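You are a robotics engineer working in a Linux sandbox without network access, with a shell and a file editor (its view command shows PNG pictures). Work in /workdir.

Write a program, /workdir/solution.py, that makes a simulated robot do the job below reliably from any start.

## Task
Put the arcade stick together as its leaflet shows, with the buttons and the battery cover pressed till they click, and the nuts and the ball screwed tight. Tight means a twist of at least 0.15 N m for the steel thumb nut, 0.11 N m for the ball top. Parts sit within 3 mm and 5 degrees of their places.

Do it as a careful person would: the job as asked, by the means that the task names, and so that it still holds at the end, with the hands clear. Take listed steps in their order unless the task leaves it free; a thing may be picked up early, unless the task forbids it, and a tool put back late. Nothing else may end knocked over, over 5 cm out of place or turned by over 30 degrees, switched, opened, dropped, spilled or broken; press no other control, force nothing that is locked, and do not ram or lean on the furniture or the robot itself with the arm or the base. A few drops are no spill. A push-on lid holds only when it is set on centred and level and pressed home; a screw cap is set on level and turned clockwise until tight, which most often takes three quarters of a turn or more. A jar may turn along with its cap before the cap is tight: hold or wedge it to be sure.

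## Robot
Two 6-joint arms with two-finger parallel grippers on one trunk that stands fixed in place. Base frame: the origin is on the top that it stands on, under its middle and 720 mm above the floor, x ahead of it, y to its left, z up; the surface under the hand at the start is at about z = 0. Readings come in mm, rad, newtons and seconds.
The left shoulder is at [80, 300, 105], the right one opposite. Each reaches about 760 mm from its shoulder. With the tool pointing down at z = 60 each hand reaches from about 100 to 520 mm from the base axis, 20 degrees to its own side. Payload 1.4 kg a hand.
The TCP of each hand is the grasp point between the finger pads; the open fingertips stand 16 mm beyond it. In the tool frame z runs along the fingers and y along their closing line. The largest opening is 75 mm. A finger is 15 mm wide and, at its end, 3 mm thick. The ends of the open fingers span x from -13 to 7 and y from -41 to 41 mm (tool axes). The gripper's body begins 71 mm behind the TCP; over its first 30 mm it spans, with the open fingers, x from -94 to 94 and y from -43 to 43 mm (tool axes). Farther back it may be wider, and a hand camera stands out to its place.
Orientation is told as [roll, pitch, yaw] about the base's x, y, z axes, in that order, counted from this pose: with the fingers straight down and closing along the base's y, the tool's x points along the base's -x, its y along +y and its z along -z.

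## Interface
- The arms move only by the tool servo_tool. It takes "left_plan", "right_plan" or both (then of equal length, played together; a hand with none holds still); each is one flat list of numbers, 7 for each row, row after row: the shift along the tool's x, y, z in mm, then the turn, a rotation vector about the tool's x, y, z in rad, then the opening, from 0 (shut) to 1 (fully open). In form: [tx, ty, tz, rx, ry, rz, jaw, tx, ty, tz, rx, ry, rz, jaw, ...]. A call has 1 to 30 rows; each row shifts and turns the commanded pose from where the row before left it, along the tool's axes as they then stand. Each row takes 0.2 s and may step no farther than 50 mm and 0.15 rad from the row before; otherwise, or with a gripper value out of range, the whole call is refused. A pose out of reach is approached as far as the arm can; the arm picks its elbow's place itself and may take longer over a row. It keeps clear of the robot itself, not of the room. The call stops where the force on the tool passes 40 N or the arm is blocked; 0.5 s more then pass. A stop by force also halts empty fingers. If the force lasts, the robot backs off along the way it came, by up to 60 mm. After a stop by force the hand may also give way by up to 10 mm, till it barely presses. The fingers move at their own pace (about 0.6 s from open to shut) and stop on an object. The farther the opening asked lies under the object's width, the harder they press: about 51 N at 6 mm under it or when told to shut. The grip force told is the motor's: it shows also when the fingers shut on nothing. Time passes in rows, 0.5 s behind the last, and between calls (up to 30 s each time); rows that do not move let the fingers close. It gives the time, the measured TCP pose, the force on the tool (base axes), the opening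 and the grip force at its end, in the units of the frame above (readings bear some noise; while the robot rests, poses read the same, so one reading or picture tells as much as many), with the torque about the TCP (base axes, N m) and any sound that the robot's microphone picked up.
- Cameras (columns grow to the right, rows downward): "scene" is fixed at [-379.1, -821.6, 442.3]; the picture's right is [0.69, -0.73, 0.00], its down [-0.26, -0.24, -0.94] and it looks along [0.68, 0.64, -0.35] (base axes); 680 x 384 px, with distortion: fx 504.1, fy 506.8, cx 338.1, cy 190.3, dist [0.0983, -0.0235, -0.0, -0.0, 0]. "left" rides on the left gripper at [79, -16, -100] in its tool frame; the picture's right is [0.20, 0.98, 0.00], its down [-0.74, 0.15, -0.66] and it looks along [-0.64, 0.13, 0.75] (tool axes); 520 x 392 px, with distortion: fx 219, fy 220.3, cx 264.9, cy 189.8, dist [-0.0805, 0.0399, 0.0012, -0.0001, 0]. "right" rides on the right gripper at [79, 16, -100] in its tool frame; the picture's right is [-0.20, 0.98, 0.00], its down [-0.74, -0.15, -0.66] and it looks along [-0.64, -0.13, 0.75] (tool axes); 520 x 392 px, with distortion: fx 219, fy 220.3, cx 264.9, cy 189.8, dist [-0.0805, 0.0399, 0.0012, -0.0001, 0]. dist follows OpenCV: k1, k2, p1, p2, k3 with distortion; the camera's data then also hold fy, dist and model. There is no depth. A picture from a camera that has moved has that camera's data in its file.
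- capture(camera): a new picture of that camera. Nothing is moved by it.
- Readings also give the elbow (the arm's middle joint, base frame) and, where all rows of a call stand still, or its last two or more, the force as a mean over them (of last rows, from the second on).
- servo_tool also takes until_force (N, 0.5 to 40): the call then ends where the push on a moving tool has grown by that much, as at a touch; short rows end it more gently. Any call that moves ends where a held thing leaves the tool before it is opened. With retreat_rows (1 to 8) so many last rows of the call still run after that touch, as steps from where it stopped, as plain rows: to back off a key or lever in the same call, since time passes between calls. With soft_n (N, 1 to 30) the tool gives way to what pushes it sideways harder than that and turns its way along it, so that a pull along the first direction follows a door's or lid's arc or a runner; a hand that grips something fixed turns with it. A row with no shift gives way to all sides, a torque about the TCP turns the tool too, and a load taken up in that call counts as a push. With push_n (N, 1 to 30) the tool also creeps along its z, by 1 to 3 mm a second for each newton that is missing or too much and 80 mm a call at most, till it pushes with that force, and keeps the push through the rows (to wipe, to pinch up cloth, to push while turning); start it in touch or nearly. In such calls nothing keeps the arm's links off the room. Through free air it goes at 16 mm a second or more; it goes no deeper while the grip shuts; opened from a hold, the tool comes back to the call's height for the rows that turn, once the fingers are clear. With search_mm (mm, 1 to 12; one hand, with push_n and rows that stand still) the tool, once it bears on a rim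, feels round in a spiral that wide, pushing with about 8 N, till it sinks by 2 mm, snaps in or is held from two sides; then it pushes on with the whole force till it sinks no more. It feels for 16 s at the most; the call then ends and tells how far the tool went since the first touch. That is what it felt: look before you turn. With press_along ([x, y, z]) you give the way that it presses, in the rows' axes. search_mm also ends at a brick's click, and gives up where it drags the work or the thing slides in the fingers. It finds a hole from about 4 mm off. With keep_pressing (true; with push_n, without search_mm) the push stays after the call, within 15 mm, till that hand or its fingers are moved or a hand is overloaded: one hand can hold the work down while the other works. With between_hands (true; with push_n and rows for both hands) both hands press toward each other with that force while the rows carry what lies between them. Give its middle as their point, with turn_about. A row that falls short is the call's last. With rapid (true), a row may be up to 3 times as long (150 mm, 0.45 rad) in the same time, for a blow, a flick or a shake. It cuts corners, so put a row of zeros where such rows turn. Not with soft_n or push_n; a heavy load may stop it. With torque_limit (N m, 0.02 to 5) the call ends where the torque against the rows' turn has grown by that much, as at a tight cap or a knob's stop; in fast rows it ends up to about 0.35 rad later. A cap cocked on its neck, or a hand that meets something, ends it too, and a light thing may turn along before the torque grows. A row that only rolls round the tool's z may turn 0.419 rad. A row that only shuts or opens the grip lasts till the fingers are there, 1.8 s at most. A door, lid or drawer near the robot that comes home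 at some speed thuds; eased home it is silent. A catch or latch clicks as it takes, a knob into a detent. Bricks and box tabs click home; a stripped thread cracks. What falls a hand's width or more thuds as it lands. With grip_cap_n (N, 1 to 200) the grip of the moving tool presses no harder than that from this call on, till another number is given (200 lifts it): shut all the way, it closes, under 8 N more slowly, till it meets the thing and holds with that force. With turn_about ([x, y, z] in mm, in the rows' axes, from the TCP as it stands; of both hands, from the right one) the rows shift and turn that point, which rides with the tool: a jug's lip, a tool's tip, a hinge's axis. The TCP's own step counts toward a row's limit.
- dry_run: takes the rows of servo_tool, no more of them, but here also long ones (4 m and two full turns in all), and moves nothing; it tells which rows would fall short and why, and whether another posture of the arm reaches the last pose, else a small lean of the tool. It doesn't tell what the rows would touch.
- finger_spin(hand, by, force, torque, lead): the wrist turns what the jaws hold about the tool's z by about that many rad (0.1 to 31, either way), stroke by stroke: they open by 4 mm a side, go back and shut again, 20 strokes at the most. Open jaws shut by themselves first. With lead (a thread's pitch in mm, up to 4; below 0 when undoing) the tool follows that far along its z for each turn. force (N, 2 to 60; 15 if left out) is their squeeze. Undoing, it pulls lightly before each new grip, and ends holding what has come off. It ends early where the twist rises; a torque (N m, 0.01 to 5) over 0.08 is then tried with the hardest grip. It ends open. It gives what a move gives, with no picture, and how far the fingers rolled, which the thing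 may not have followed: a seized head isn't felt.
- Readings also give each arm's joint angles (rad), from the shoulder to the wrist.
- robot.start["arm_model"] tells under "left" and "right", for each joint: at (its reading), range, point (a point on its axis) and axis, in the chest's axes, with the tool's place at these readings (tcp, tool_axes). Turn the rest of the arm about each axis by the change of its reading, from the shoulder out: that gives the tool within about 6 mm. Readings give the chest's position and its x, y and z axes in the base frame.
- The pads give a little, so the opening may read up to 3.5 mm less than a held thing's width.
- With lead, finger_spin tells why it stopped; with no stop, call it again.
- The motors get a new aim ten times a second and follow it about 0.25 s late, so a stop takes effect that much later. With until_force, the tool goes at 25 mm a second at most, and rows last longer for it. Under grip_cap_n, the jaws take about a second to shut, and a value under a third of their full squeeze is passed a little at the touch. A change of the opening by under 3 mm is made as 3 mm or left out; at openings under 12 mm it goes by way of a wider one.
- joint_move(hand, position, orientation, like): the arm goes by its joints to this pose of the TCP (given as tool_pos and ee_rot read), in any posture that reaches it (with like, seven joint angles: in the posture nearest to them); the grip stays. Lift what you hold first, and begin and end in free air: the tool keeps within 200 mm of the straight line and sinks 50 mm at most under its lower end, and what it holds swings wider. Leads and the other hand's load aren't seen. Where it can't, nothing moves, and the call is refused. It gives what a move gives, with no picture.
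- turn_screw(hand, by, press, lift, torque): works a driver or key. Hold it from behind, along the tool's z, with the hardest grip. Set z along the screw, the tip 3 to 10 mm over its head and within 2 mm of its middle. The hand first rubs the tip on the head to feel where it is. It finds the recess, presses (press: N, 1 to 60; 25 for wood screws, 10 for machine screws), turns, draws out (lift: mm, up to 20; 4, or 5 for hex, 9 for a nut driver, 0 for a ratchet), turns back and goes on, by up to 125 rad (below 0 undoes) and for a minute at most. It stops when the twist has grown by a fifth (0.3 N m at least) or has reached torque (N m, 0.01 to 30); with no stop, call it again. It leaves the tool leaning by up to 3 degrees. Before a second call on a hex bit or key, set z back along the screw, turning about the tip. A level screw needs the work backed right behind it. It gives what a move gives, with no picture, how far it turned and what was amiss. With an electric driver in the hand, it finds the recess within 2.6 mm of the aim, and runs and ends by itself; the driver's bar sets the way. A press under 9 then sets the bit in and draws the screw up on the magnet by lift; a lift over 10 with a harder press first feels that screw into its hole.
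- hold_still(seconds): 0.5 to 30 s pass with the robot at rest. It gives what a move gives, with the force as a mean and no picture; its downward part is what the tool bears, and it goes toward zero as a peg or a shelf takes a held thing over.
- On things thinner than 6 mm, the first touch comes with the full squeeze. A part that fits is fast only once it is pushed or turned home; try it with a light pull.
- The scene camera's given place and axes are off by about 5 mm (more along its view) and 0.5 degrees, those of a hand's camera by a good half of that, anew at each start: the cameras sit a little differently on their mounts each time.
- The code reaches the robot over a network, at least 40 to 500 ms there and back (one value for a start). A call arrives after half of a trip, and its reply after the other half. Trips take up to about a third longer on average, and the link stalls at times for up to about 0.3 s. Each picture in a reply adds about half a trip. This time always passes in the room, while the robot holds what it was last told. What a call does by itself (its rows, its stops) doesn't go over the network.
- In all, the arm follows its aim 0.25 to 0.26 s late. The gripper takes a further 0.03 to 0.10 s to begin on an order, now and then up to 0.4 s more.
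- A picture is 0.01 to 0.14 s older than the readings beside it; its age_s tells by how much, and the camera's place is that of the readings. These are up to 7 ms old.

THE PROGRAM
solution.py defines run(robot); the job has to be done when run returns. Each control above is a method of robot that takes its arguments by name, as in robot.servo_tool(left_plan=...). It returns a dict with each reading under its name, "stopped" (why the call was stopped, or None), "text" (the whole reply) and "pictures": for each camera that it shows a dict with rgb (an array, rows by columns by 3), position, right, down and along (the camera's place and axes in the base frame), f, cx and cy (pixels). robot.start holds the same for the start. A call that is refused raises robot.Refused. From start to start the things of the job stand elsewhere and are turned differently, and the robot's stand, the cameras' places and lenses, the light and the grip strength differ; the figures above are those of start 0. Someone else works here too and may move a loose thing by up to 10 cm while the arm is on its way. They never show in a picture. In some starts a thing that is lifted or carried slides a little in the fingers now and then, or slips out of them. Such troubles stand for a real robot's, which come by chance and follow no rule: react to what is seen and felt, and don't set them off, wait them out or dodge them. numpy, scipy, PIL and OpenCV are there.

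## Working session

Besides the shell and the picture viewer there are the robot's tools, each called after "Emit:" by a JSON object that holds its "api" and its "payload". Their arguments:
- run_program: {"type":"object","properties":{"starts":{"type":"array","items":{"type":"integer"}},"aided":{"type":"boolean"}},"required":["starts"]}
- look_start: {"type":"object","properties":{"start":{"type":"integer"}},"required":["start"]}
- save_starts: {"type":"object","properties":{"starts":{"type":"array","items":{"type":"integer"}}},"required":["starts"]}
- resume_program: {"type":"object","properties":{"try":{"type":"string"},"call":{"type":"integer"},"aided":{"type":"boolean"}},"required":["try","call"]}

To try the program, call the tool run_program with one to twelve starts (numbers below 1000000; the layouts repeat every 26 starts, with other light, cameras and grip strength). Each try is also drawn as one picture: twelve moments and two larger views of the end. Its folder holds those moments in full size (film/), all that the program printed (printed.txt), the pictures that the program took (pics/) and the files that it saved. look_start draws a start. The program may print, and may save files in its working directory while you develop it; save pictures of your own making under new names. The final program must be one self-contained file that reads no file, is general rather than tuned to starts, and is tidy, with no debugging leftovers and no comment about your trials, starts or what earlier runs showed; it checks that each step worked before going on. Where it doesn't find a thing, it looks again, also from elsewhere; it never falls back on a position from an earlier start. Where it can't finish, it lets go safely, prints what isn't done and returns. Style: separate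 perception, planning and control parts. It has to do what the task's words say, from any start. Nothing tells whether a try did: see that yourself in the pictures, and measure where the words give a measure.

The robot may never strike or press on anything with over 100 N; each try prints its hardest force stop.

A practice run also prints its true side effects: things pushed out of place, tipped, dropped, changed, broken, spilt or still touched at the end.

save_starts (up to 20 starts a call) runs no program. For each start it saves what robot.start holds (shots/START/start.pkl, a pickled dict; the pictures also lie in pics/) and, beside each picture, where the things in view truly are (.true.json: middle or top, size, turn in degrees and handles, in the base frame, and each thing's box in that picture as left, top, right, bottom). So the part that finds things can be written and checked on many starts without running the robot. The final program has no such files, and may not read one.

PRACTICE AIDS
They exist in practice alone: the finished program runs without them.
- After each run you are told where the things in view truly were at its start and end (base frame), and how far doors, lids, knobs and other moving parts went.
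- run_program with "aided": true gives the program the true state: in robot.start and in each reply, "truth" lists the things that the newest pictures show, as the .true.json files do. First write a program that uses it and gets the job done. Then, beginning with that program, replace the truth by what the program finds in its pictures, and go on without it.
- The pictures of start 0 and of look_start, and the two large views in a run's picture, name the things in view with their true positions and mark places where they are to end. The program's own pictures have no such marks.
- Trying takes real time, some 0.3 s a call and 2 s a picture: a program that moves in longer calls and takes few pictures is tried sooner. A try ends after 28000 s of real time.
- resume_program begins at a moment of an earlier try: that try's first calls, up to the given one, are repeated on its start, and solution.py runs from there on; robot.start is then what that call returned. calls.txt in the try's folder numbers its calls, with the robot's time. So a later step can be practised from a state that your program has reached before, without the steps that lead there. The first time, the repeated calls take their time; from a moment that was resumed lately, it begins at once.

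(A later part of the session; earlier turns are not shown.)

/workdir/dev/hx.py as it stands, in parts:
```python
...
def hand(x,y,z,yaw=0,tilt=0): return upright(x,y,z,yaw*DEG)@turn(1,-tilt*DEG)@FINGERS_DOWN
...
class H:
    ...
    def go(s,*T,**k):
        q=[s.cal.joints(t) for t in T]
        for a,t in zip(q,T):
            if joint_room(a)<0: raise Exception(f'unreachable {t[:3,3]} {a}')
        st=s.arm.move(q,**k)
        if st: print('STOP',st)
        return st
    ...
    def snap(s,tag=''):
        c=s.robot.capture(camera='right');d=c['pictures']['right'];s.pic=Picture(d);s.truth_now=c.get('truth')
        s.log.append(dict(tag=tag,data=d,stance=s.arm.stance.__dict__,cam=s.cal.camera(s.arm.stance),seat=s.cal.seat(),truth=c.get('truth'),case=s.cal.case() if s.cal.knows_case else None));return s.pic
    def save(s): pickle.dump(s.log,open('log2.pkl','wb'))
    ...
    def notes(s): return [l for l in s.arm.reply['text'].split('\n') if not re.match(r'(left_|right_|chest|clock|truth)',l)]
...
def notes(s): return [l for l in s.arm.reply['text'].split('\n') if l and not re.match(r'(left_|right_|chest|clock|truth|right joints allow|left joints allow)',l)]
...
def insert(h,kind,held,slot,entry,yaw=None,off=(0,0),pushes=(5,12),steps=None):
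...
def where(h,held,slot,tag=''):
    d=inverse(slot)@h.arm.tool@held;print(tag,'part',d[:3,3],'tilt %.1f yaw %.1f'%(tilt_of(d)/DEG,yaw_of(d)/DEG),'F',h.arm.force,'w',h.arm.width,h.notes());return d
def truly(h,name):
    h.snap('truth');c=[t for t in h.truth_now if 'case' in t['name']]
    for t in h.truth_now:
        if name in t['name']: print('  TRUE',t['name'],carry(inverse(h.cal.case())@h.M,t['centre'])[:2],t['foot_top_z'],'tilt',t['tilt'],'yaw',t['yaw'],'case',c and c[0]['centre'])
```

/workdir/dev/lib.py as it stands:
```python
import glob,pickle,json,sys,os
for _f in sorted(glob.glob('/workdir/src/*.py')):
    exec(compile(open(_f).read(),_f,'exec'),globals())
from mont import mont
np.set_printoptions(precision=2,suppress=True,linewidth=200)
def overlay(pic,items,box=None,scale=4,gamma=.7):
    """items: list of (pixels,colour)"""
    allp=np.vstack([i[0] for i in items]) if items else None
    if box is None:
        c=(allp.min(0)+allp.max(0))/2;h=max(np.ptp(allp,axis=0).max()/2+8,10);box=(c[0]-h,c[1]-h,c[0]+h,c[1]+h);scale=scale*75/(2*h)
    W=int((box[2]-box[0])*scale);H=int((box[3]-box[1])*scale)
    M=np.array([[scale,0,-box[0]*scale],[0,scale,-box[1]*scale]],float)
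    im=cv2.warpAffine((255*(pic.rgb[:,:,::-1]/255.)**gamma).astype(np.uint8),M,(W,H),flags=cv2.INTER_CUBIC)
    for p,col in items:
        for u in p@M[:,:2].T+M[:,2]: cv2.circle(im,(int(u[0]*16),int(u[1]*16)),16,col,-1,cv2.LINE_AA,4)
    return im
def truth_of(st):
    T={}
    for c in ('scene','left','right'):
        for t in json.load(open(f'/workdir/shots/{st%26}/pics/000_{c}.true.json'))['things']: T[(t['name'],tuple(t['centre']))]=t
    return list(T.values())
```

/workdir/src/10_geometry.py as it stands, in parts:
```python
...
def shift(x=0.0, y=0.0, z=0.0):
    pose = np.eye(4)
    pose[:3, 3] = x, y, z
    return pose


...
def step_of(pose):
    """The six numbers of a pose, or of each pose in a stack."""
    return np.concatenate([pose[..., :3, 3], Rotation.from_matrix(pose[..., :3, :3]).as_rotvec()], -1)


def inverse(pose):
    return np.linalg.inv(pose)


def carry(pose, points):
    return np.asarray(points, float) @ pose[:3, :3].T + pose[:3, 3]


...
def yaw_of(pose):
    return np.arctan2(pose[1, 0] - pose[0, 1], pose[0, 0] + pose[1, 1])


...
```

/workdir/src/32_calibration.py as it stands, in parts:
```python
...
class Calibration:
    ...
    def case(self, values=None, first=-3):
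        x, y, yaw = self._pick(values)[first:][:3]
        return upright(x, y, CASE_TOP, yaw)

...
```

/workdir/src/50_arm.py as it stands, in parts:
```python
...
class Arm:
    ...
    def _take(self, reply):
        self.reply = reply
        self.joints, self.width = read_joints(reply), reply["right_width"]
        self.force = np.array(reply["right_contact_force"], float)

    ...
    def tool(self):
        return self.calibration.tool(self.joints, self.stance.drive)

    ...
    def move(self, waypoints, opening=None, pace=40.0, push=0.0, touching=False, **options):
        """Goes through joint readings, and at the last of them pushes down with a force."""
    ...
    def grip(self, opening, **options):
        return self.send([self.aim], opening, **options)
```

Emit:
{"api": "run_program", "payload": {"starts": [3], "aided": true}}

```text
start 3: the program ran to its end; ended at 78 s after 65 calls; force stops 0; side effects: as nut0 is still touched; picture: runs/018_start3/film.png
truly, at the start (base frame, mm): arcade stick case middle [272.0, -206.0, 32.0], turned -99.0 degrees; joystick unit middle [440.0, -150.0, 38.0], turned 1.0 degrees; shaft sleeve middle [224.0, -13.0, 17.0], turned -78.0 degrees; dust washer middle [107.0, -83.0, 6.0], turned -61.0 degrees; battery pack middle [132.0, -405.0, 17.0], turned -74.0 degrees; battery cover middle [213.0, -453.0, 7.0], turned -104.0 degrees; white arcade button middle [288.0, -505.0, 14.0], turned -122.0 degrees; white arcade button middle [443.0, -414.0, 14.0], turned -52.0 degrees; red arcade button middle [288.0, -392.0, 14.0], turned -95.0 degrees; yellow arcade button middle [360.0, -451.0, 14.0], turned -94.0 degrees; green arcade button middle [359.0, -388.0, 14.0], turned -89.0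 degrees; blue arcade button middle [297.0, -447.0, 14.0], turned -105.0 degrees; orange arcade button middle [427.0, -332.0, 14.0], turned -104.0 degrees; purple arcade button middle [450.0, -476.0, 14.0], turned -81.0 degrees; steel thumb nut middle [231.0, 62.0, 5.0], turned -112.0 degrees; steel thumb nut middle [289.0, 62.0, 5.0], turned -74.0 degrees
truly, at the end (base frame, mm): arcade stick case middle [272.0, -206.0, 32.0], turned -99.0 degrees; joystick unit middle [279.0, -117.0, 62.0], turned 81.0 degrees; shaft sleeve middle [224.0, -13.0, 17.0], turned -78.0 degrees; dust washer middle [107.0, -83.0, 6.0], turned -61.0 degrees; battery pack middle [132.0, -405.0, 17.0], turned -74.0 degrees; battery cover middle [213.0, -453.0, 7.0], turned -104.0 degrees; white arcade button middle [288.0, -505.0, 14.0], turned -122.0 degrees; white arcade button middle [443.0, -414.0, 14.0], turned -52.0 degrees; red arcade button middle [288.0, -392.0, 14.0], turned -95.0 degrees; yellow arcade button middle [360.0, -451.0, 14.0], turned -94.0 degrees; green arcade button middle [359.0, -388.0, 14.0], turned -89.0 degrees; blue arcade button middle [297.0, -447.0, 14.0], turned -105.0 degrees; orange arcade button middle [427.0, -332.0, 14.0], turned -104.0 degrees; purple arcade button middle [450.0, -476.0, 14.0], turned -81.0 degrees; steel thumb nut middle [322.0, -124.0, 65.0], turned -146.0 degrees; steel thumb nut middle [289.0, 62.0, 5.0], turned -74.0 degrees
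off [-0.   -0.21  0.42 -1.98 -1.22  1.41] seat [-2.89  0.69 -3.29] [-0.03  0.07 -0.34] stand -1.25 [-0.13 -0.54] case [ 277.69 -202.62] -98.46 views 7 8
joystick unit seen [ 1.21 -0.38  0.91 -0.02 -0.09 -0.08] 401 0.95
  err [ 1.81  0.11  2.23  0.16  0.55 -0.04]
  shut 8.1 58.7 [-1.34 -0.12 50.68] 403 0.96
  inhand [-1.21 -0.19 50.32] d [ 0.1  -0.11 -0.05] [ 0.14 -0.07 -0.36] 423 0.93
over part [ 0.09  0.02 29.04] tilt 0.2 yaw 0.2 F [ 1.7  1.6 -1. ] w 8.1 []
  inhand [-1.09 -0.15 50.2 ] d [ 0.09  0.26 -0.04] [ 0.25 -0.03 -0.48] 423 0.87
+3 part [ 0.1   0.34 24.25] tilt 0.2 yaw 0.1 F [ 0.1  0.8 -0.6] w 8.1 []
20 part [ 0.53 -0.4  19.57] tilt 0.1 yaw 0.1 F [ 2.1  1.1 -0.2] w 8.1 []
15 part [ 0.38 -0.64 14.18] tilt 0.3 yaw -0.0 F [ 0.6  0.6 -1.4] w 8.1 []
10 part [-0.41 -1.2   9.72] tilt 0.4 yaw -0.1 F [0.9 0.8 0.3] w 8.1 []
5 part [ 0.16 -0.67  5.63] tilt 0.5 yaw -0.0 F [ 1.5  0.8 -1.8] w 8.1 []
0 part [ 0.13 -0.86  2.68] tilt 0.6 yaw -0.1 F [-0.3 -0.5 -0.2] w 8.1 []
push4 part [ 0.74 -1.8   1.48] tilt 0.8 yaw -0.2 F [-0.1 -0.7 -0.2] w 8.1 []
push8 part [ 1.47 -1.76  1.2 ] tilt 0.9 yaw -0.1 F [0.2 0.2 2.8] w 8.1 []
  TRUE joystick unit [-89.    -7.01] [24.0, 100.0] tilt 0 yaw 81.0 case [272.0, -206.0, 32.0]
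checkpoint c1 clock 58.3
thumb nut seen [-0.77  1.   -0.24 -0.02 -0.03 -0.  ] 96 0.83
  err [ 1.78 -0.77 -0.05  0.06  0.13  0.05]
  shut 21.6 59.5 [-1.5   0.13 14.6 ] 57 0.88
  inhand [-1.58 -0.24 15.07] d [ 0.41  0.7  -0.02] [-0.08 -0.37  0.47] 66 0.85
over part [ 0.28 -0.63 22.13] tilt 0.3 yaw -47.1 F [0.8 0.8 0.7] w 21.6 []
  inhand [-1.51 -0.03 14.83] d [-0.11  0.39 -0.03] [-0.01 -0.16  0.24] 65 0.75
+3 part [ 0.36  0.03 16.17] tilt 0.2 yaw -47.2 F [ 0.1 -0.2  1. ] w 21.6 []
11 part [ 1.07  0.32 10.35] tilt 0.3 yaw -47.3 F [0.6 0.6 0.4] w 21.6 []
9 part [ 0.22 -0.12  9.67] tilt 0.2 yaw -47.1 F [-0.5 -0.3  0. ] w 21.6 []
push4 part [-0.29  0.38  8.44] tilt 0.4 yaw -47.1 F [-0.4  0.9  0.5] w 21.6 []
checkpoint c2 clock 78.1
```

```bash
cd /workdir && tail -3 runs/018_start3/calls.txt
cat > solution.py <<'E'
import sys
sys.path.insert(0,'/workdir/dev')
from hx import *
def run(robot):
    h=H(robot,'/workdir/runs/018_start3/c2.pkl');arm=h.arm;held=h.extra
    try:
        C=h.cal.case();slot=C@shift(*STUDS[1],6)
        for f in (4,8): arm.move([arm.joints],push=f);where(h,held,slot,f)
        arm.move([arm.joints],touching=True);truly(h,'nut')
        for k in range(4):
            q=arm.joints;r=robot.finger_spin(hand='right',by=6.3,force=15,torque=0.2,lead=1.0);arm._take(r);where(h,held,slot,'spin');print(r['stopped'],r['clock'],(arm.joints-q),r['right_wrist_torque']);truly(h,'nut')
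    finally: h.save()
E
```

```text
63 77.0 s servo_tool
64 78.1 s servo_tool
65 78.2 s capture
```

Emit:
{"api": "resume_program", "payload": {"try": "018_start3", "call": 65, "aided": true}}

```text
start 3: the program ran to its end; ended at 265 s after 12 calls; force stops 0; side effects: none; picture: runs/019_start3/film.png
truly, at the start (base frame, mm): arcade stick case middle [272.0, -206.0, 32.0], turned -99.0 degrees; joystick unit middle [440.0, -150.0, 38.0], turned 1.0 degrees; shaft sleeve middle [224.0, -13.0, 17.0], turned -78.0 degrees; dust washer middle [107.0, -83.0, 6.0], turned -61.0 degrees; battery pack middle [132.0, -405.0, 17.0], turned -74.0 degrees; battery cover middle [213.0, -453.0, 7.0], turned -104.0 degrees; white arcade button middle [288.0, -505.0, 14.0], turned -122.0 degrees; white arcade button middle [443.0, -414.0, 14.0], turned -52.0 degrees; red arcade button middle [288.0, -392.0, 14.0], turned -95.0 degrees; yellow arcade button middle [360.0, -451.0, 14.0], turned -94.0 degrees; green arcade button middle [359.0, -388.0, 14.0], turned -89.0 degrees; blue arcade button middle [297.0, -447.0, 14.0], turned -105.0 degrees; orange arcade button middle [427.0, -332.0, 14.0], turned -104.0 degrees; purple arcade button middle [450.0, -476.0, 14.0], turned -81.0 degrees; steel thumb nut middle [231.0, 62.0, 5.0], turned -112.0 degrees; steel thumb nut middle [289.0, 62.0, 5.0], turned -74.0 degrees
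truly, at the end (base frame, mm): arcade stick case middle [272.0, -206.0, 32.0], turned -99.0 degrees; joystick unit middle [279.0, -118.0, 62.0], turned 82.0 degrees; shaft sleeve middle [224.0, -13.0, 17.0], turned -78.0 degrees; dust washer middle [107.0, -83.0, 6.0], turned -61.0 degrees; battery pack middle [132.0, -405.0, 17.0], turned -74.0 degrees; battery cover middle [213.0, -453.0, 7.0], turned -104.0 degrees; white arcade button middle [288.0, -505.0, 14.0], turned -122.0 degrees; white arcade button middle [443.0, -414.0, 14.0], turned -52.0 degrees; red arcade button middle [288.0, -392.0, 14.0], turned -95.0 degrees; yellow arcade button middle [360.0, -451.0, 14.0], turned -94.0 degrees; green arcade button middle [359.0, -388.0, 14.0], turned -89.0 degrees; blue arcade button middle [297.0, -447.0, 14.0], turned -105.0 degrees; orange arcade button middle [427.0, -332.0, 14.0], turned -104.0 degrees; purple arcade button middle [450.0, -476.0, 14.0], turned -81.0 degrees; steel thumb nut middle [322.0, -125.0, 62.0], turned -172.0 degrees; steel thumb nut middle [289.0, 62.0, 5.0], turned -74.0 degrees
4 part [0.12 0.64 6.83] tilt 0.2 yaw -47.2 F [-0.1 -0.3  3.2] w 21.6 []
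8 part [0.05 0.83 6.44] tilt 0.2 yaw -47.2 F [0.9 0.1 7.7] w 21.6 []
  TRUE steel thumb nut [-87.82  36.71] [59.0, 68.0] tilt 0 yaw -146.0 case [272.0, -206.0, 32.0]
  TRUE steel thumb nut [-267.36  -25.13] [0.0, 9.0] tilt 0 yaw -74.0 case [272.0, -206.0, 32.0]
spin part [1.46 5.73 1.07] tilt 1.3 yaw -142.2 F [0.6 1.7 1.4] w 75.0 ['fingers rolled: 4.119', 'strokes: 4']
None 146.3 [-0.14 -0.17  0.25 -0.1  -0.01  1.52] [-0.02, 0.01, 0.01]
  TRUE steel thumb nut [-87.82  36.71] [58.0, 67.0] tilt 0 yaw -17.0 case [272.0, -206.0, 32.0]
  TRUE steel thumb nut [-267.36  -25.13] [0.0, 9.0] tilt 0 yaw -74.0 case [272.0, -206.0, 32.0]
spin part [-0.49  6.14  1.29] tilt 1.8 yaw -161.7 F [ 0.8 -0.3  1.7] w 75.0 ['fingers rolled: 2.723', 'strokes: 3']
None 219.9 [ 0.01 -0.05  0.06 -0.02 -0.01  0.35] [-0.02, 0.03, 0.0]
  TRUE steel thumb nut [-87.82  36.71] [58.0, 67.0] tilt 0 yaw -172.0 case [272.0, -206.0, 32.0]
  TRUE steel thumb nut [-267.36  -25.13] [0.0, 9.0] tilt 0 yaw -74.0 case [272.0, -206.0, 32.0]
spin part [ 0.94 -2.1  37.18] tilt 2.2 yaw 20.8 F [-0.9 -0.6 -0.6] w 75.0 ['stopped: the force on the tool changed by as much as was asked; the commanded pose is now the measured one', 'fingers rolled: 0.0', 'strokes: 0']
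the force on the tool changed by as much as was asked; the commanded pose is now the measured one 257.5 [ 0.23  0.15 -0.33  0.24 -0.02 -2.94] [-0.05, 0.01, 0.01]
  TRUE steel thumb nut [-87.82  36.71] [58.0, 67.0] tilt 0 yaw -172.0 case [272.0, -206.0, 32.0]
  TRUE steel thumb nut [-267.36  -25.13] [0.0, 9.0] tilt 0 yaw -74.0 case [272.0, -206.0, 32.0]
spin part [-1.68  0.27 36.88] tilt 1.7 yaw 21.0 F [ 0.6 -1.5  0.2] w 0.0 ['fingers rolled: 0.0', 'strokes: 0', 'stopped: the jaws are shut, and hold nothing']
the jaws are shut, and hold nothing 264.3 [ 0.   -0.    0.   -0.01  0.   -0.  ] [0.03, 0.01, 0.0]
  TRUE steel thumb nut [-87.82  36.71] [58.0, 67.0] tilt 0 yaw -172.0 case [272.0, -206.0, 32.0]
  TRUE steel thumb nut [-267.36  -25.13] [0.0, 9.0] tilt 0 yaw -74.0 case [272.0, -206.0, 32.0]
```

```bash
cd /workdir
cat >> dev/hx.py <<'E'
def stroke(h,axis,z,a,b,width,cap,push=0,step=.13,**k):
    arm=h.arm
    G=lambda ya,dz=0:hand(axis[0],axis[1],z+FINGER_TIP+dz,ya)
    now=yaw_of(arm.tool@FINGERS_DOWN)/DEG
    n=int(abs(a-now)*DEG/.13)+1
    arm.grip(width+8)
    h.go(*[G(y,1) for y in np.linspace(now,a,n+1)[1:]]);e0=step_of(inverse(G(a,1))@arm.tool)[:3]
    h.go(G(a),pace=3);e=step_of(inverse(G(a))@arm.tool)[:3]
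    arm.grip(0,grip_cap_n=cap);w=arm.width,arm.reply['right_grasp_force']
    n=int(abs(a-b)*DEG/step)+1
    st=h.go(*[G(y,-push) for y in np.linspace(a,b,n+1)[1:]],touching=True,**k)
    r=arm.reply;h.snap('stroke');return f"e0 {e0} e {e} w {w} F {arm.force} Mz {r['right_wrist_torque'][2]} lag {1e3*(arm.aim-arm.bias-arm.joints)[5]:.0f} yaw {yaw_of(arm.tool@FINGERS_DOWN)/DEG:.0f} t {r['clock']} {h.notes()}"
def near(h,name,p):
    T=[t for t in h.truth_now if name in t['name']];T.sort(key=lambda t:np.linalg.norm(carry(h.M,t['centre'])[:2]-p[:2]))
    return T and (T[0]['foot_top_z'][0],T[0]['yaw'],T[0]['tilt'])
E
cat > solution.py <<'E'
import sys
sys.path.insert(0,'/workdir/dev')
from hx import *
def run(robot):
    h=H(robot,'/workdir/runs/018_start3/c2.pkl');arm=h.arm;held=h.extra
    np.set_printoptions(precision=1)
    try:
        C=h.cal.case();slot=C@shift(*STUDS[1],6);p=slot[:3,3]
        for f in (4,8): arm.move([arm.joints],push=f)
        arm.move([arm.joints],touching=True);z=59.;cap=8;tight=0
        for k in range(20):
            s=stroke(h,p,z+2.5,120,-70,23,cap);n=near(h,'nut',p);print(k,n,s);z=max(52,z-.53)
            if k>=13: cap=(12,18,25,35,50,200,200)[k-13]
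    finally: h.save()
E
```

```text
(no output)
```

Emit:
{"api": "resume_program", "payload": {"try": "018_start3", "call": 65, "aided": true}}

```text
start 3: the program ran to its end; ended at 378 s after 123 calls; force stops 0; side effects: none; picture: runs/020_start3/film.png
truly, at the start (base frame, mm): arcade stick case middle [272.0, -206.0, 32.0], turned -99.0 degrees; joystick unit middle [440.0, -150.0, 38.0], turned 1.0 degrees; shaft sleeve middle [224.0, -13.0, 17.0], turned -78.0 degrees; dust washer middle [107.0, -83.0, 6.0], turned -61.0 degrees; battery pack middle [132.0, -405.0, 17.0], turned -74.0 degrees; battery cover middle [213.0, -453.0, 7.0], turned -104.0 degrees; white arcade button middle [288.0, -505.0, 14.0], turned -122.0 degrees; white arcade button middle [443.0, -414.0, 14.0], turned -52.0 degrees; red arcade button middle [288.0, -392.0, 14.0], turned -95.0 degrees; yellow arcade button middle [360.0, -451.0, 14.0], turned -94.0 degrees; green arcade button middle [359.0, -388.0, 14.0], turned -89.0 degrees; blue arcade button middle [297.0, -447.0, 14.0], turned -105.0 degrees; orange arcade button middle [427.0, -332.0, 14.0], turned -104.0 degrees; purple arcade button middle [450.0, -476.0, 14.0], turned -81.0 degrees; steel thumb nut middle [231.0, 62.0, 5.0], turned -112.0 degrees; steel thumb nut middle [289.0, 62.0, 5.0], turned -74.0 degrees
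truly, at the end (base frame, mm): arcade stick case middle [272.0, -206.0, 32.0], turned -99.0 degrees; joystick unit middle [278.0, -118.0, 62.0], turned 81.0 degrees; shaft sleeve middle [224.0, -13.0, 17.0], turned -78.0 degrees; dust washer middle [107.0, -83.0, 6.0], turned -61.0 degrees; battery pack middle [132.0, -405.0, 17.0], turned -74.0 degrees; battery cover middle [213.0, -453.0, 7.0], turned -104.0 degrees; white arcade button middle [288.0, -505.0, 14.0], turned -122.0 degrees; white arcade button middle [443.0, -414.0, 14.0], turned -52.0 degrees; red arcade button middle [288.0, -392.0, 14.0], turned -95.0 degrees; yellow arcade button middle [360.0, -451.0, 14.0], turned -94.0 degrees; green arcade button middle [359.0, -388.0, 14.0], turned -89.0 degrees; blue arcade button middle [297.0, -447.0, 14.0], turned -105.0 degrees; orange arcade button middle [427.0, -332.0, 14.0], turned -104.0 degrees; purple arcade button middle [450.0, -476.0, 14.0], turned -81.0 degrees; steel thumb nut middle [321.0, -125.0, 58.0], turned 53.0 degrees; steel thumb nut middle [289.0, 62.0, 5.0], turned -74.0 degrees
(21.8, 7.8) F [1.6 3.  0.7] Mz 0.04 lag 15 yaw -70 t 189.3 []
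7 (56.0, -137.0, 0) e0 [ 0.1 -0.4  1.8] e [ 0.7 -0.4  0.6] w (21.8, 7.7) F [0.5 0.3 0.7] Mz 0.03 lag 18 yaw -70 t 205.5 []
8 (55.0, 43.0, 0) e0 [-0.5 -2.3  1.1] e [ 1.1 -0.5 -0.3] w (21.8, 7.6) F [0.4 0.7 0.4] Mz 0.1 lag 11 yaw -70 t 221.7 []
9 (55.0, -137.0, 0) e0 [ 1.6 -1.1  0.2] e [ 0.6 -0.9  0.4] w (21.8, 7.4) F [1.8 1.2 1.3] Mz 0.07 lag 6 yaw -70 t 237.9 []
10 (55.0, 43.0, 0) e0 [-0.8 -1.6 -0.9] e [-0.   1.   0.6] w (21.8, 7.9) F [1.9 1.1 0.9] Mz 0.05 lag 13 yaw -70 t 253.9 []
11 (54.0, -137.0, 0) e0 [ 0.8 -0.2 -0. ] e [0.7 0.8 0.6] w (21.8, 8.2) F [2.1 2.2 0.6] Mz 0.08 lag 6 yaw -70 t 270.1 []
12 (54.0, 109.0, 0) e0 [-1.1  0.5 -0.5] e [-1.1  0.6  1.6] w (21.8, 7.5) F [1.3 0.8 0.6] Mz 0.06 lag 19 yaw -69 t 286.3 []
13 (54.0, 103.0, 0) e0 [ 0.8  0.2 -0.9] e [-0.1  0.4 -1.9] w (22.4, 5.9) F [2.7 1.2 2. ] Mz 0.09 lag 24 yaw -69 t 302.0 []
14 (54.0, 96.0, 0) e0 [1.7 0.5 0.9] e [0.6 0.4 0.2] w (21.3, 13.3) F [1.6 1.  1. ] Mz 0.08 lag 28 yaw -69 t 318.7 []
15 (54.0, 91.0, 0) e0 [ 1.8 -0.3  0.5] e [1.7 0.2 0.2] w (21.0, 17.2) F [-0.2 -0.1  1.6] Mz 0.17 lag 26 yaw -69 t 334.9 []
STOP stopped in row 15 (right hand): the held thing left the tool; the commanded pose is now the measured one
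16 (54.0, 85.0, 0) e0 [-0.6 -0.2  0.6] e [-0.4  0.9  0.2] w (21.0, 21.1) F [ 1.4  0.8 -0.1] Mz 0.04 lag 0 yaw 23 t 348.5 ['stopped in row 15 (right hand): the held thing left the tool; the commanded pose is now the measured one']
STOP stopped in row 14 (right hand): the held thing left the tool; the commanded pose is now the measured one
17 (54.0, 72.0, 0) e0 [2.4 1.6 1.3] e [ 1.3  1.1 -0.5] w (21.6, 33.4) F [-0.4  0.3  0. ] Mz 0.02 lag 0 yaw 19 t 359.8 ['stopped in row 14 (right hand): the held thing left the tool; the commanded pose is now the measured one']
STOP stopped in row 11 (right hand): the held thing left the tool; the commanded pose is now the measured one
18 (54.0, 72.0, 0) e0 [1.2 2.  0.1] e [0.7 1.2 0.3] w (21.8, 46.4) F [1.  2.5 0. ] Mz 0.05 lag 0 yaw 55 t 369.3 ['stopped in row 11 (right hand): the held thing left the tool; the commanded pose is now the measured one']
STOP stopped in row 12 (right hand): the held thing left the tool; the commanded pose is now the measured one
19 (54.0, 53.0, 0) e0 [ 0.4 -1.   2.1] e [0.2 1.  0.5] w (21.6, 59.2) F [-0.5  0.7 -1.4] Mz 0.03 lag 0 yaw 36 t 378.1 ['stopped in row 12 (right hand): the held thing left the tool; the commanded pose is now the measured one']
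```

```bash
cd /workdir; ls; ls runs; wc -l src/* dev/*.py
```

```text
dev
pics
runs
shots
solution.py
src
start0
tmp
003_start7
004_start7
005_start7
006_start7
007_start0
007_start13
007_start7
007_start8
008_start7
009_start7
009_start8
010_start7
011_start7
012_start13
012_start3
012_start8
013_start3
013_start8
014_start3
015_start3
016_start3
017_start3
018_start3
019_start3
020_start3
   21 src/00_head.py
  166 src/10_geometry.py
   83 src/20_kit.py
  155 src/30_outline.py
  147 src/32_calibration.py
   75 src/50_arm.py
  101 dev/ba0.py
   22 dev/ba1.py
   33 dev/ba2.py
   44 dev/cal1.py
   24 dev/cam0.py
   26 dev/exp0.py
   16 dev/fing.py
   18 dev/geo1.py
  141 dev/hx.py
   21 dev/id1.py
   41 dev/kin.py
   14 dev/kin0.py
   21 dev/lib.py
   13 dev/mont.py
   15 dev/noise.py
   58 dev/shp.py
    9 dev/t1.py
   25 dev/t2.py
   16 dev/t3.py
   24 dev/t4.py
   18 dev/t5.py
   46 dev/t6.py
   18 dev/t7.py
    4 dev/t8.py
    6 dev/v1.py
 1421 total
```

```bash
cd /workdir; cat src/00_head.py src/10_geometry.py src/20_kit.py
```

```text
"""Assemble the arcade stick with the right arm, in the order of its leaflet.

Lengths are in mm and angles in rad. A pose is a 4 x 4 matrix. The world frame is
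the base frame, levelled so that z = 0 is the table. The file has five parts:
geometry, the kit, perception, planning and control, and the job that uses them.
"""
from dataclasses import dataclass, field

import cv2
import numpy as np
from scipy.ndimage import gaussian_filter1d
from scipy.spatial import ConvexHull
from scipy.spatial.transform import Rotation

DEG = np.pi / 180


class Trouble(Exception):
    """A step did not work out."""


# ======================================================================== geometry

def shift(x=0.0, y=0.0, z=0.0):
    pose = np.eye(4)
    pose[:3, 3] = x, y, z
    return pose


def turn(axis, angle):
    """Turn about x, y or z (0, 1, 2); an array of angles gives a stack of poses."""
    cos, sin = np.cos(angle), np.sin(angle)
    i, j = (axis + 1) % 3, (axis + 2) % 3
    pose = np.zeros(np.shape(angle) + (4, 4)) + np.eye(4)
    pose[..., i, i] = pose[..., j, j] = cos
    pose[..., j, i], pose[..., i, j] = sin, -sin
    return pose


def nudge(step):
    """Pose of six numbers: a shift, then a rotation vector."""
    pose = shift(*step[:3])
    pose[:3, :3] = Rotation.from_rotvec(step[3:]).as_matrix()
    return pose


def step_of(pose):
    """The six numbers of a pose, or of each pose in a stack."""
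    return np.concatenate([pose[..., :3, 3], Rotation.from_matrix(pose[..., :3, :3]).as_rotvec()], -1)


def inverse(pose):
    return np.linalg.inv(pose)


def carry(pose, points):
    return np.asarray(points, float) @ pose[:3, :3].T + pose[:3, 3]


def upright(x, y, z, yaw=0.0):
    return shift(x, y, z) @ turn(2, yaw)


def yaw_of(pose):
    return np.arctan2(pose[1, 0] - pose[0, 1], pose[0, 0] + pose[1, 1])


def tilt_of(pose):
    return np.arccos(np.clip(pose[2, 2], -1, 1))


def wrap(angle, period=2 * np.pi):
    return (angle + period / 2) % period - period / 2


def cross_matrix(v):
    return np.array([[0, -v[2], v[1]], [v[2], 0, -v[0]], [-v[1], v[0], 0]])


def adjoint(pose):
    """Maps a small step in the pose's own frame to the same motion in its parent's."""
    rot = pose[:3, :3]
    return np.block([[rot, cross_matrix(pose[:3, 3]) @ rot], [np.zeros((3, 3)), rot]])


def spread(mm, degrees):
    """Covariance of a step from its deviations (one number or three of each kind)."""
    return np.diag(np.r_[np.ones(3) * mm, np.ones(3) * degrees * DEG] ** 2)


def jacobian(function, at, delta=1e-5):
    base = function(at)
    return np.stack([(function(at + delta * e) - base) / delta for e in np.eye(len(at))], -1)


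FINGERS_DOWN = np.diag([-1.0, 1.0, -1.0, 1.0])
ARM_FOOT = np.array([60.0, -300.0, 105.0])
SHOULDER_OUT, UPPER_ARM, FOREARM, WRIST_DROP = 20.0, 264.0, (245.0, 60.0), 74.0
WRIST_TO_TCP = np.array([44.0, 0.0, 166.25])
JOINT_LOW = np.array([-2.583, -1.536, 0.035, -1.536, 0.035, -2.059])
JOINT_HIGH = np.array([3.019, 2.059, 3.054, 1.536, 3.107, 2.059])


def arm_frames(joints):
    """Frames of the shoulder, the elbow, the two wrist joints and the tool."""
    q = np.moveaxis(np.asarray(joints), -1, 0)
    shoulder = shift(*ARM_FOOT) @ turn(2, q[0]) @ shift(SHOULDER_OUT) @ turn(1, q[1])
    elbow = shoulder @ shift(z=UPPER_ARM) @ turn(1, q[2] - np.pi / 2)
    pitch = elbow @ shift(FOREARM[0], 0, FOREARM[1]) @ turn(1, q[3] - np.pi / 2)
    wrist = pitch @ shift(z=-WRIST_DROP)
    tool = wrist @ turn(0, np.pi / 2 - q[4]) @ turn(2, -q[5]) @ FINGERS_DOWN @ shift(*WRIST_TO_TCP)
    return shoulder, elbow, pitch, wrist, tool


def tool_at(joints):
    return arm_frames(joints)[-1]


def joints_for(tool):
    """Elbow-up joint angles for a tool pose (or a stack); NaN where it is out of reach."""
    wrist = tool[..., :3, 3] - tool[..., :3, :3] @ WRIST_TO_TCP - ARM_FOOT
    swing = np.arctan2(wrist[..., 1], wrist[..., 0])
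    m = turn(2, -swing) @ tool @ FINGERS_DOWN
    pitch = np.arctan2(m[..., 0, 2], m[..., 2, 2])
    side = -np.arcsin(np.clip(m[..., 1, 2], -1, 1))
    roll = np.arctan2(m[..., 1, 0], m[..., 1, 1])
    out = np.hypot(wrist[..., 0], wrist[..., 1]) - SHOULDER_OUT + WRIST_DROP * np.sin(pitch)
    up = wrist[..., 2] + WRIST_DROP * np.cos(pitch)
    forearm = np.hypot(*FOREARM)
    cos = (out ** 2 + up ** 2 - UPPER_ARM ** 2 - forearm ** 2) / (2 * UPPER_ARM * forearm)
    bend = np.arccos(np.where(np.abs(cos) < 1, cos, np.nan))
    shoulder = np.arctan2(out, up) - np.arctan2(forearm * np.sin(bend), UPPER_ARM + forearm * np.cos(bend))
    elbow = bend + np.arctan2(FOREARM[1], FOREARM[0])
    return np.stack([swing, shoulder, elbow, pitch + np.pi - shoulder - elbow, np.pi / 2 - side, -roll], -1)


def joint_room(joints):
    """How far the nearest joint is from its limit; negative where the pose is out of reach."""
    return np.nan_to_num(np.minimum(joints - JOINT_LOW, JOINT_HIGH - joints).min(-1), nan=-1.0)


class Piece:
    """A convex solid, or a flat mark, given by its corner points."""

    def __init__(self, points, outlined=True):
        self.points = np.asarray(points, float)
        self.outlined = outlined
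        self.flat = np.ptp(self.points[:, 2]) < 1e-6
        self.centre = self.points.mean(0)
        self.radius = np.linalg.norm(self.points - self.centre, axis=1).max()
        if not self.flat:
            self.planes = np.unique(ConvexHull(self.points).equations.round(6), axis=0)

    def hides(self, eye, points, margin):
        """Which points cannot be seen from the eye, with the piece grown by the margin."""
        hidden = np.zeros(len(points), bool)
        if self.flat:
            return hidden
        rays = points - eye
        aside = np.linalg.norm(np.cross(rays, self.centre - eye), axis=1) / np.linalg.norm(rays, axis=1)
        near = aside < self.radius + 2 * abs(margin)
        outside = self.planes[:, :3] @ eye + self.planes[:, 3] - margin
        rate = rays[near] @ self.planes[:, :3].T + 1e-12
        enter = np.where(rate < 0, -outside / rate, -np.inf).max(1)
        leave = np.where(rate > 0, -outside / rate, np.inf).min(1)
        hidden[near] = (enter < leave) & (enter < 1) & (leave > 0)
        return hidden

    def distance(self, points):
        """A lower bound of each point's distance from the piece; negative inside."""
        return (points @ self.planes[:, :3].T + self.planes[:, 3]).max(-1)


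def lathe(profile, at=(0.0, 0.0), outlined=True, sides=48):
    """A piece turned about a vertical axis, from (radius, height) pairs."""
    angles = np.arange(sides) * 2 * np.pi / sides
    return Piece([(at[0] + r * np.cos(a), at[1] + r * np.sin(a), z) for r, z in profile for a in angles], outlined)


def block(half_x, half_y, heights, at=(0.0, 0.0), corner=0.0, outlined=True):
    """A box, or with one height a flat rectangle, whose upright edges may be rounded."""
    arc = np.linspace(0, np.pi / 2, 5 if corner else 1)
    return Piece([(at[0] + sx * (half_x - corner + corner * np.cos(a)),
                   at[1] + sy * (half_y - corner + corner * np.sin(a)), z)
                  for z in heights for sx in (-1, 1) for sy in (-1, 1) for a in arc], outlined)


# ========================================================================= the kit
# The case's frame lies in the middle of its top: x to the player's right, y away from them.
# A part's frame lies in the middle of its foot.

CASE_TOP = 46.0
CASE_HALF = (134.7, 87.8)
RINGS = {"green": (100, 8), "yellow": (52, 10), "red": (4, 2),
         "purple": (96, -46), "orange": (48, -44), "blue": (0, -52)}
HUES = {"red": (0, 12), "orange": (22, 11), "yellow": (51, 12), "green": (122, 32),
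        "blue": (208, 20), "purple": (286, 30), "teal": (170, 17)}
SMALL_HOLES = ((62, 63), (106, 63))
BAY, WELL = (-14, 59), (-88, -8)
STUDS = ((-88, -52), (-88, 36))
STUD_TOP = 19.0

CASE_BODY = block(*CASE_HALF, (-CASE_TOP, 0), outlined=False)
CASE_STUDS = [lathe([(3, 0), (3, STUD_TOP)], at, outlined=False, sides=12) for at in STUDS]
CASE_MARKS = {"edge": [block(*CASE_HALF, (0,))],
              "bay": [block(27.55, 15.45, (0,), BAY)], "well": [block(22.75, 22.75, (0,), WELL)],
              **{f"{colour} ring": [lathe([(20.7, 0)], at)] for colour, at in RINGS.items()},
              **{f"{colour} hole": [lathe([(15.2, 0)], at)] for colour, at in RINGS.items()},
              **{f"white {n + 1} hole": [lathe([(11.6, 0)], at)] for n, at in enumerate(SMALL_HOLES)}}


@dataclass(eq=False)
class Kind:
    """What a sort of part looks like, and where the fingers take it."""
    name: str
    pieces: list
    grip_width: float
    grip_level: float       # how high above its foot the fingertips stay
    period: float = 0.0     # the turn after which it looks the same; 0 if it is round

    def __post_init__(self):
        self.solids = [piece for piece in self.pieces if not piece.flat]
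        corners = np.vstack([piece.points for piece in self.solids])
        self.height = corners[:, 2].max()
        self.radius = np.hypot(*corners[:, :2].T).max()


def button(colour, radius):
    return Kind(f"{colour} button", [lathe([(radius - 3.2, 0), (radius - 3.2, 16)]),
                                     lathe([(radius, 16), (radius, 19.5)]),
                                     lathe([(radius - 4, 19.5), (radius - 4, 27.5), (radius - 5, 28.5)])],
                2 * radius - 8, 20.5)


BUTTONS = {"white": button("white", 14), **{colour: button(colour, 17) for colour in RINGS}}
BATTERY = Kind("battery pack", [block(27, 15, (0, 32))], 30, 18, np.pi)
COVER = Kind("battery cover", [block(30.6, 18.8, (0, 14), corner=3)], 37.6, 3, np.pi)
JOYSTICK = Kind("joystick unit", [block(22, 22, (0, 22)), block(26, 58, (22, 28)), block(26, 58, (28,)),
                                  lathe([(4.5, 28), (4.5, 65.5)], sides=16), lathe([(2.9, 65.5), (2.9, 76)], sides=16),
                                  lathe([(3.4, 28)], (0, 44), sides=16), lathe([(3.4, 28)], (0, -44), sides=16)],
                9, 40, np.pi)
NUT = Kind("thumb nut", [lathe([(11.5, 0), (11.5, 9)]), lathe([(11.5, 9)]), lathe([(2.9, 9)], sides=16)], 23, 1.5)
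SLEEVE = Kind("shaft sleeve", [lathe([(8.7, 0), (8.7, 33)]), lathe([(4.9, 33)])], 17.4, 14)
WASHER = Kind("dust washer", [lathe([(21, 0), (21, 3.2)]), lathe([(13.7, 3.2), (13.7, 11)]), lathe([(9.6, 11)])],
              27.4, 4)
BALL = Kind("ball top", [lathe([(17 * np.cos(a), 15 + 17 * np.sin(a)) for a in np.linspace(-1.08, 1.5, 14)],
                               sides=32)], 34, 5)

# A finger's cross sections: z, near and far x, and the inner and outer y at each of the two.
FINGER_SECTIONS = ((11.75, 6.4, -5.6, 0.0, 0.0, 2.4, 1.8), (-16.3, 7.8, -28.2, 0.2, 0.35, 6.4, 3.0),
                   (-52.0, 8.0, -61.3, 3.0, 5.6, 21.1, 18.0), (-71.0, 8.0, -94.0, 3.0, 5.6, 22.0, 22.0))
FINGER_TIP = 13.3
HAND_BODY = block(52, 50, (-101, -70), (-42, 0), outlined=False)


def finger(side, width=0.0):
    corners = [[(x, side * (width / 2 + y), z) for x, y in ((near, inner), (near, outer), (far, inner_far),
                                                            (far, outer_far))]
               for z, near, far, inner, inner_far, outer, outer_far in FINGER_SECTIONS]
    return [Piece(corners[i] + corners[i + 1], outlined=i < 2) for i in range(len(corners) - 1)]


FINGERS = {side: finger(side) for side in (-1, 1)}


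def hand_pieces(width):
    """The hand's pieces and their poses in the tool's frame."""
    return [(HAND_BODY, np.eye(4))] + [(piece, shift(y=side * width / 2))
                                       for side, pieces in FINGERS.items() for piece in pieces]
```

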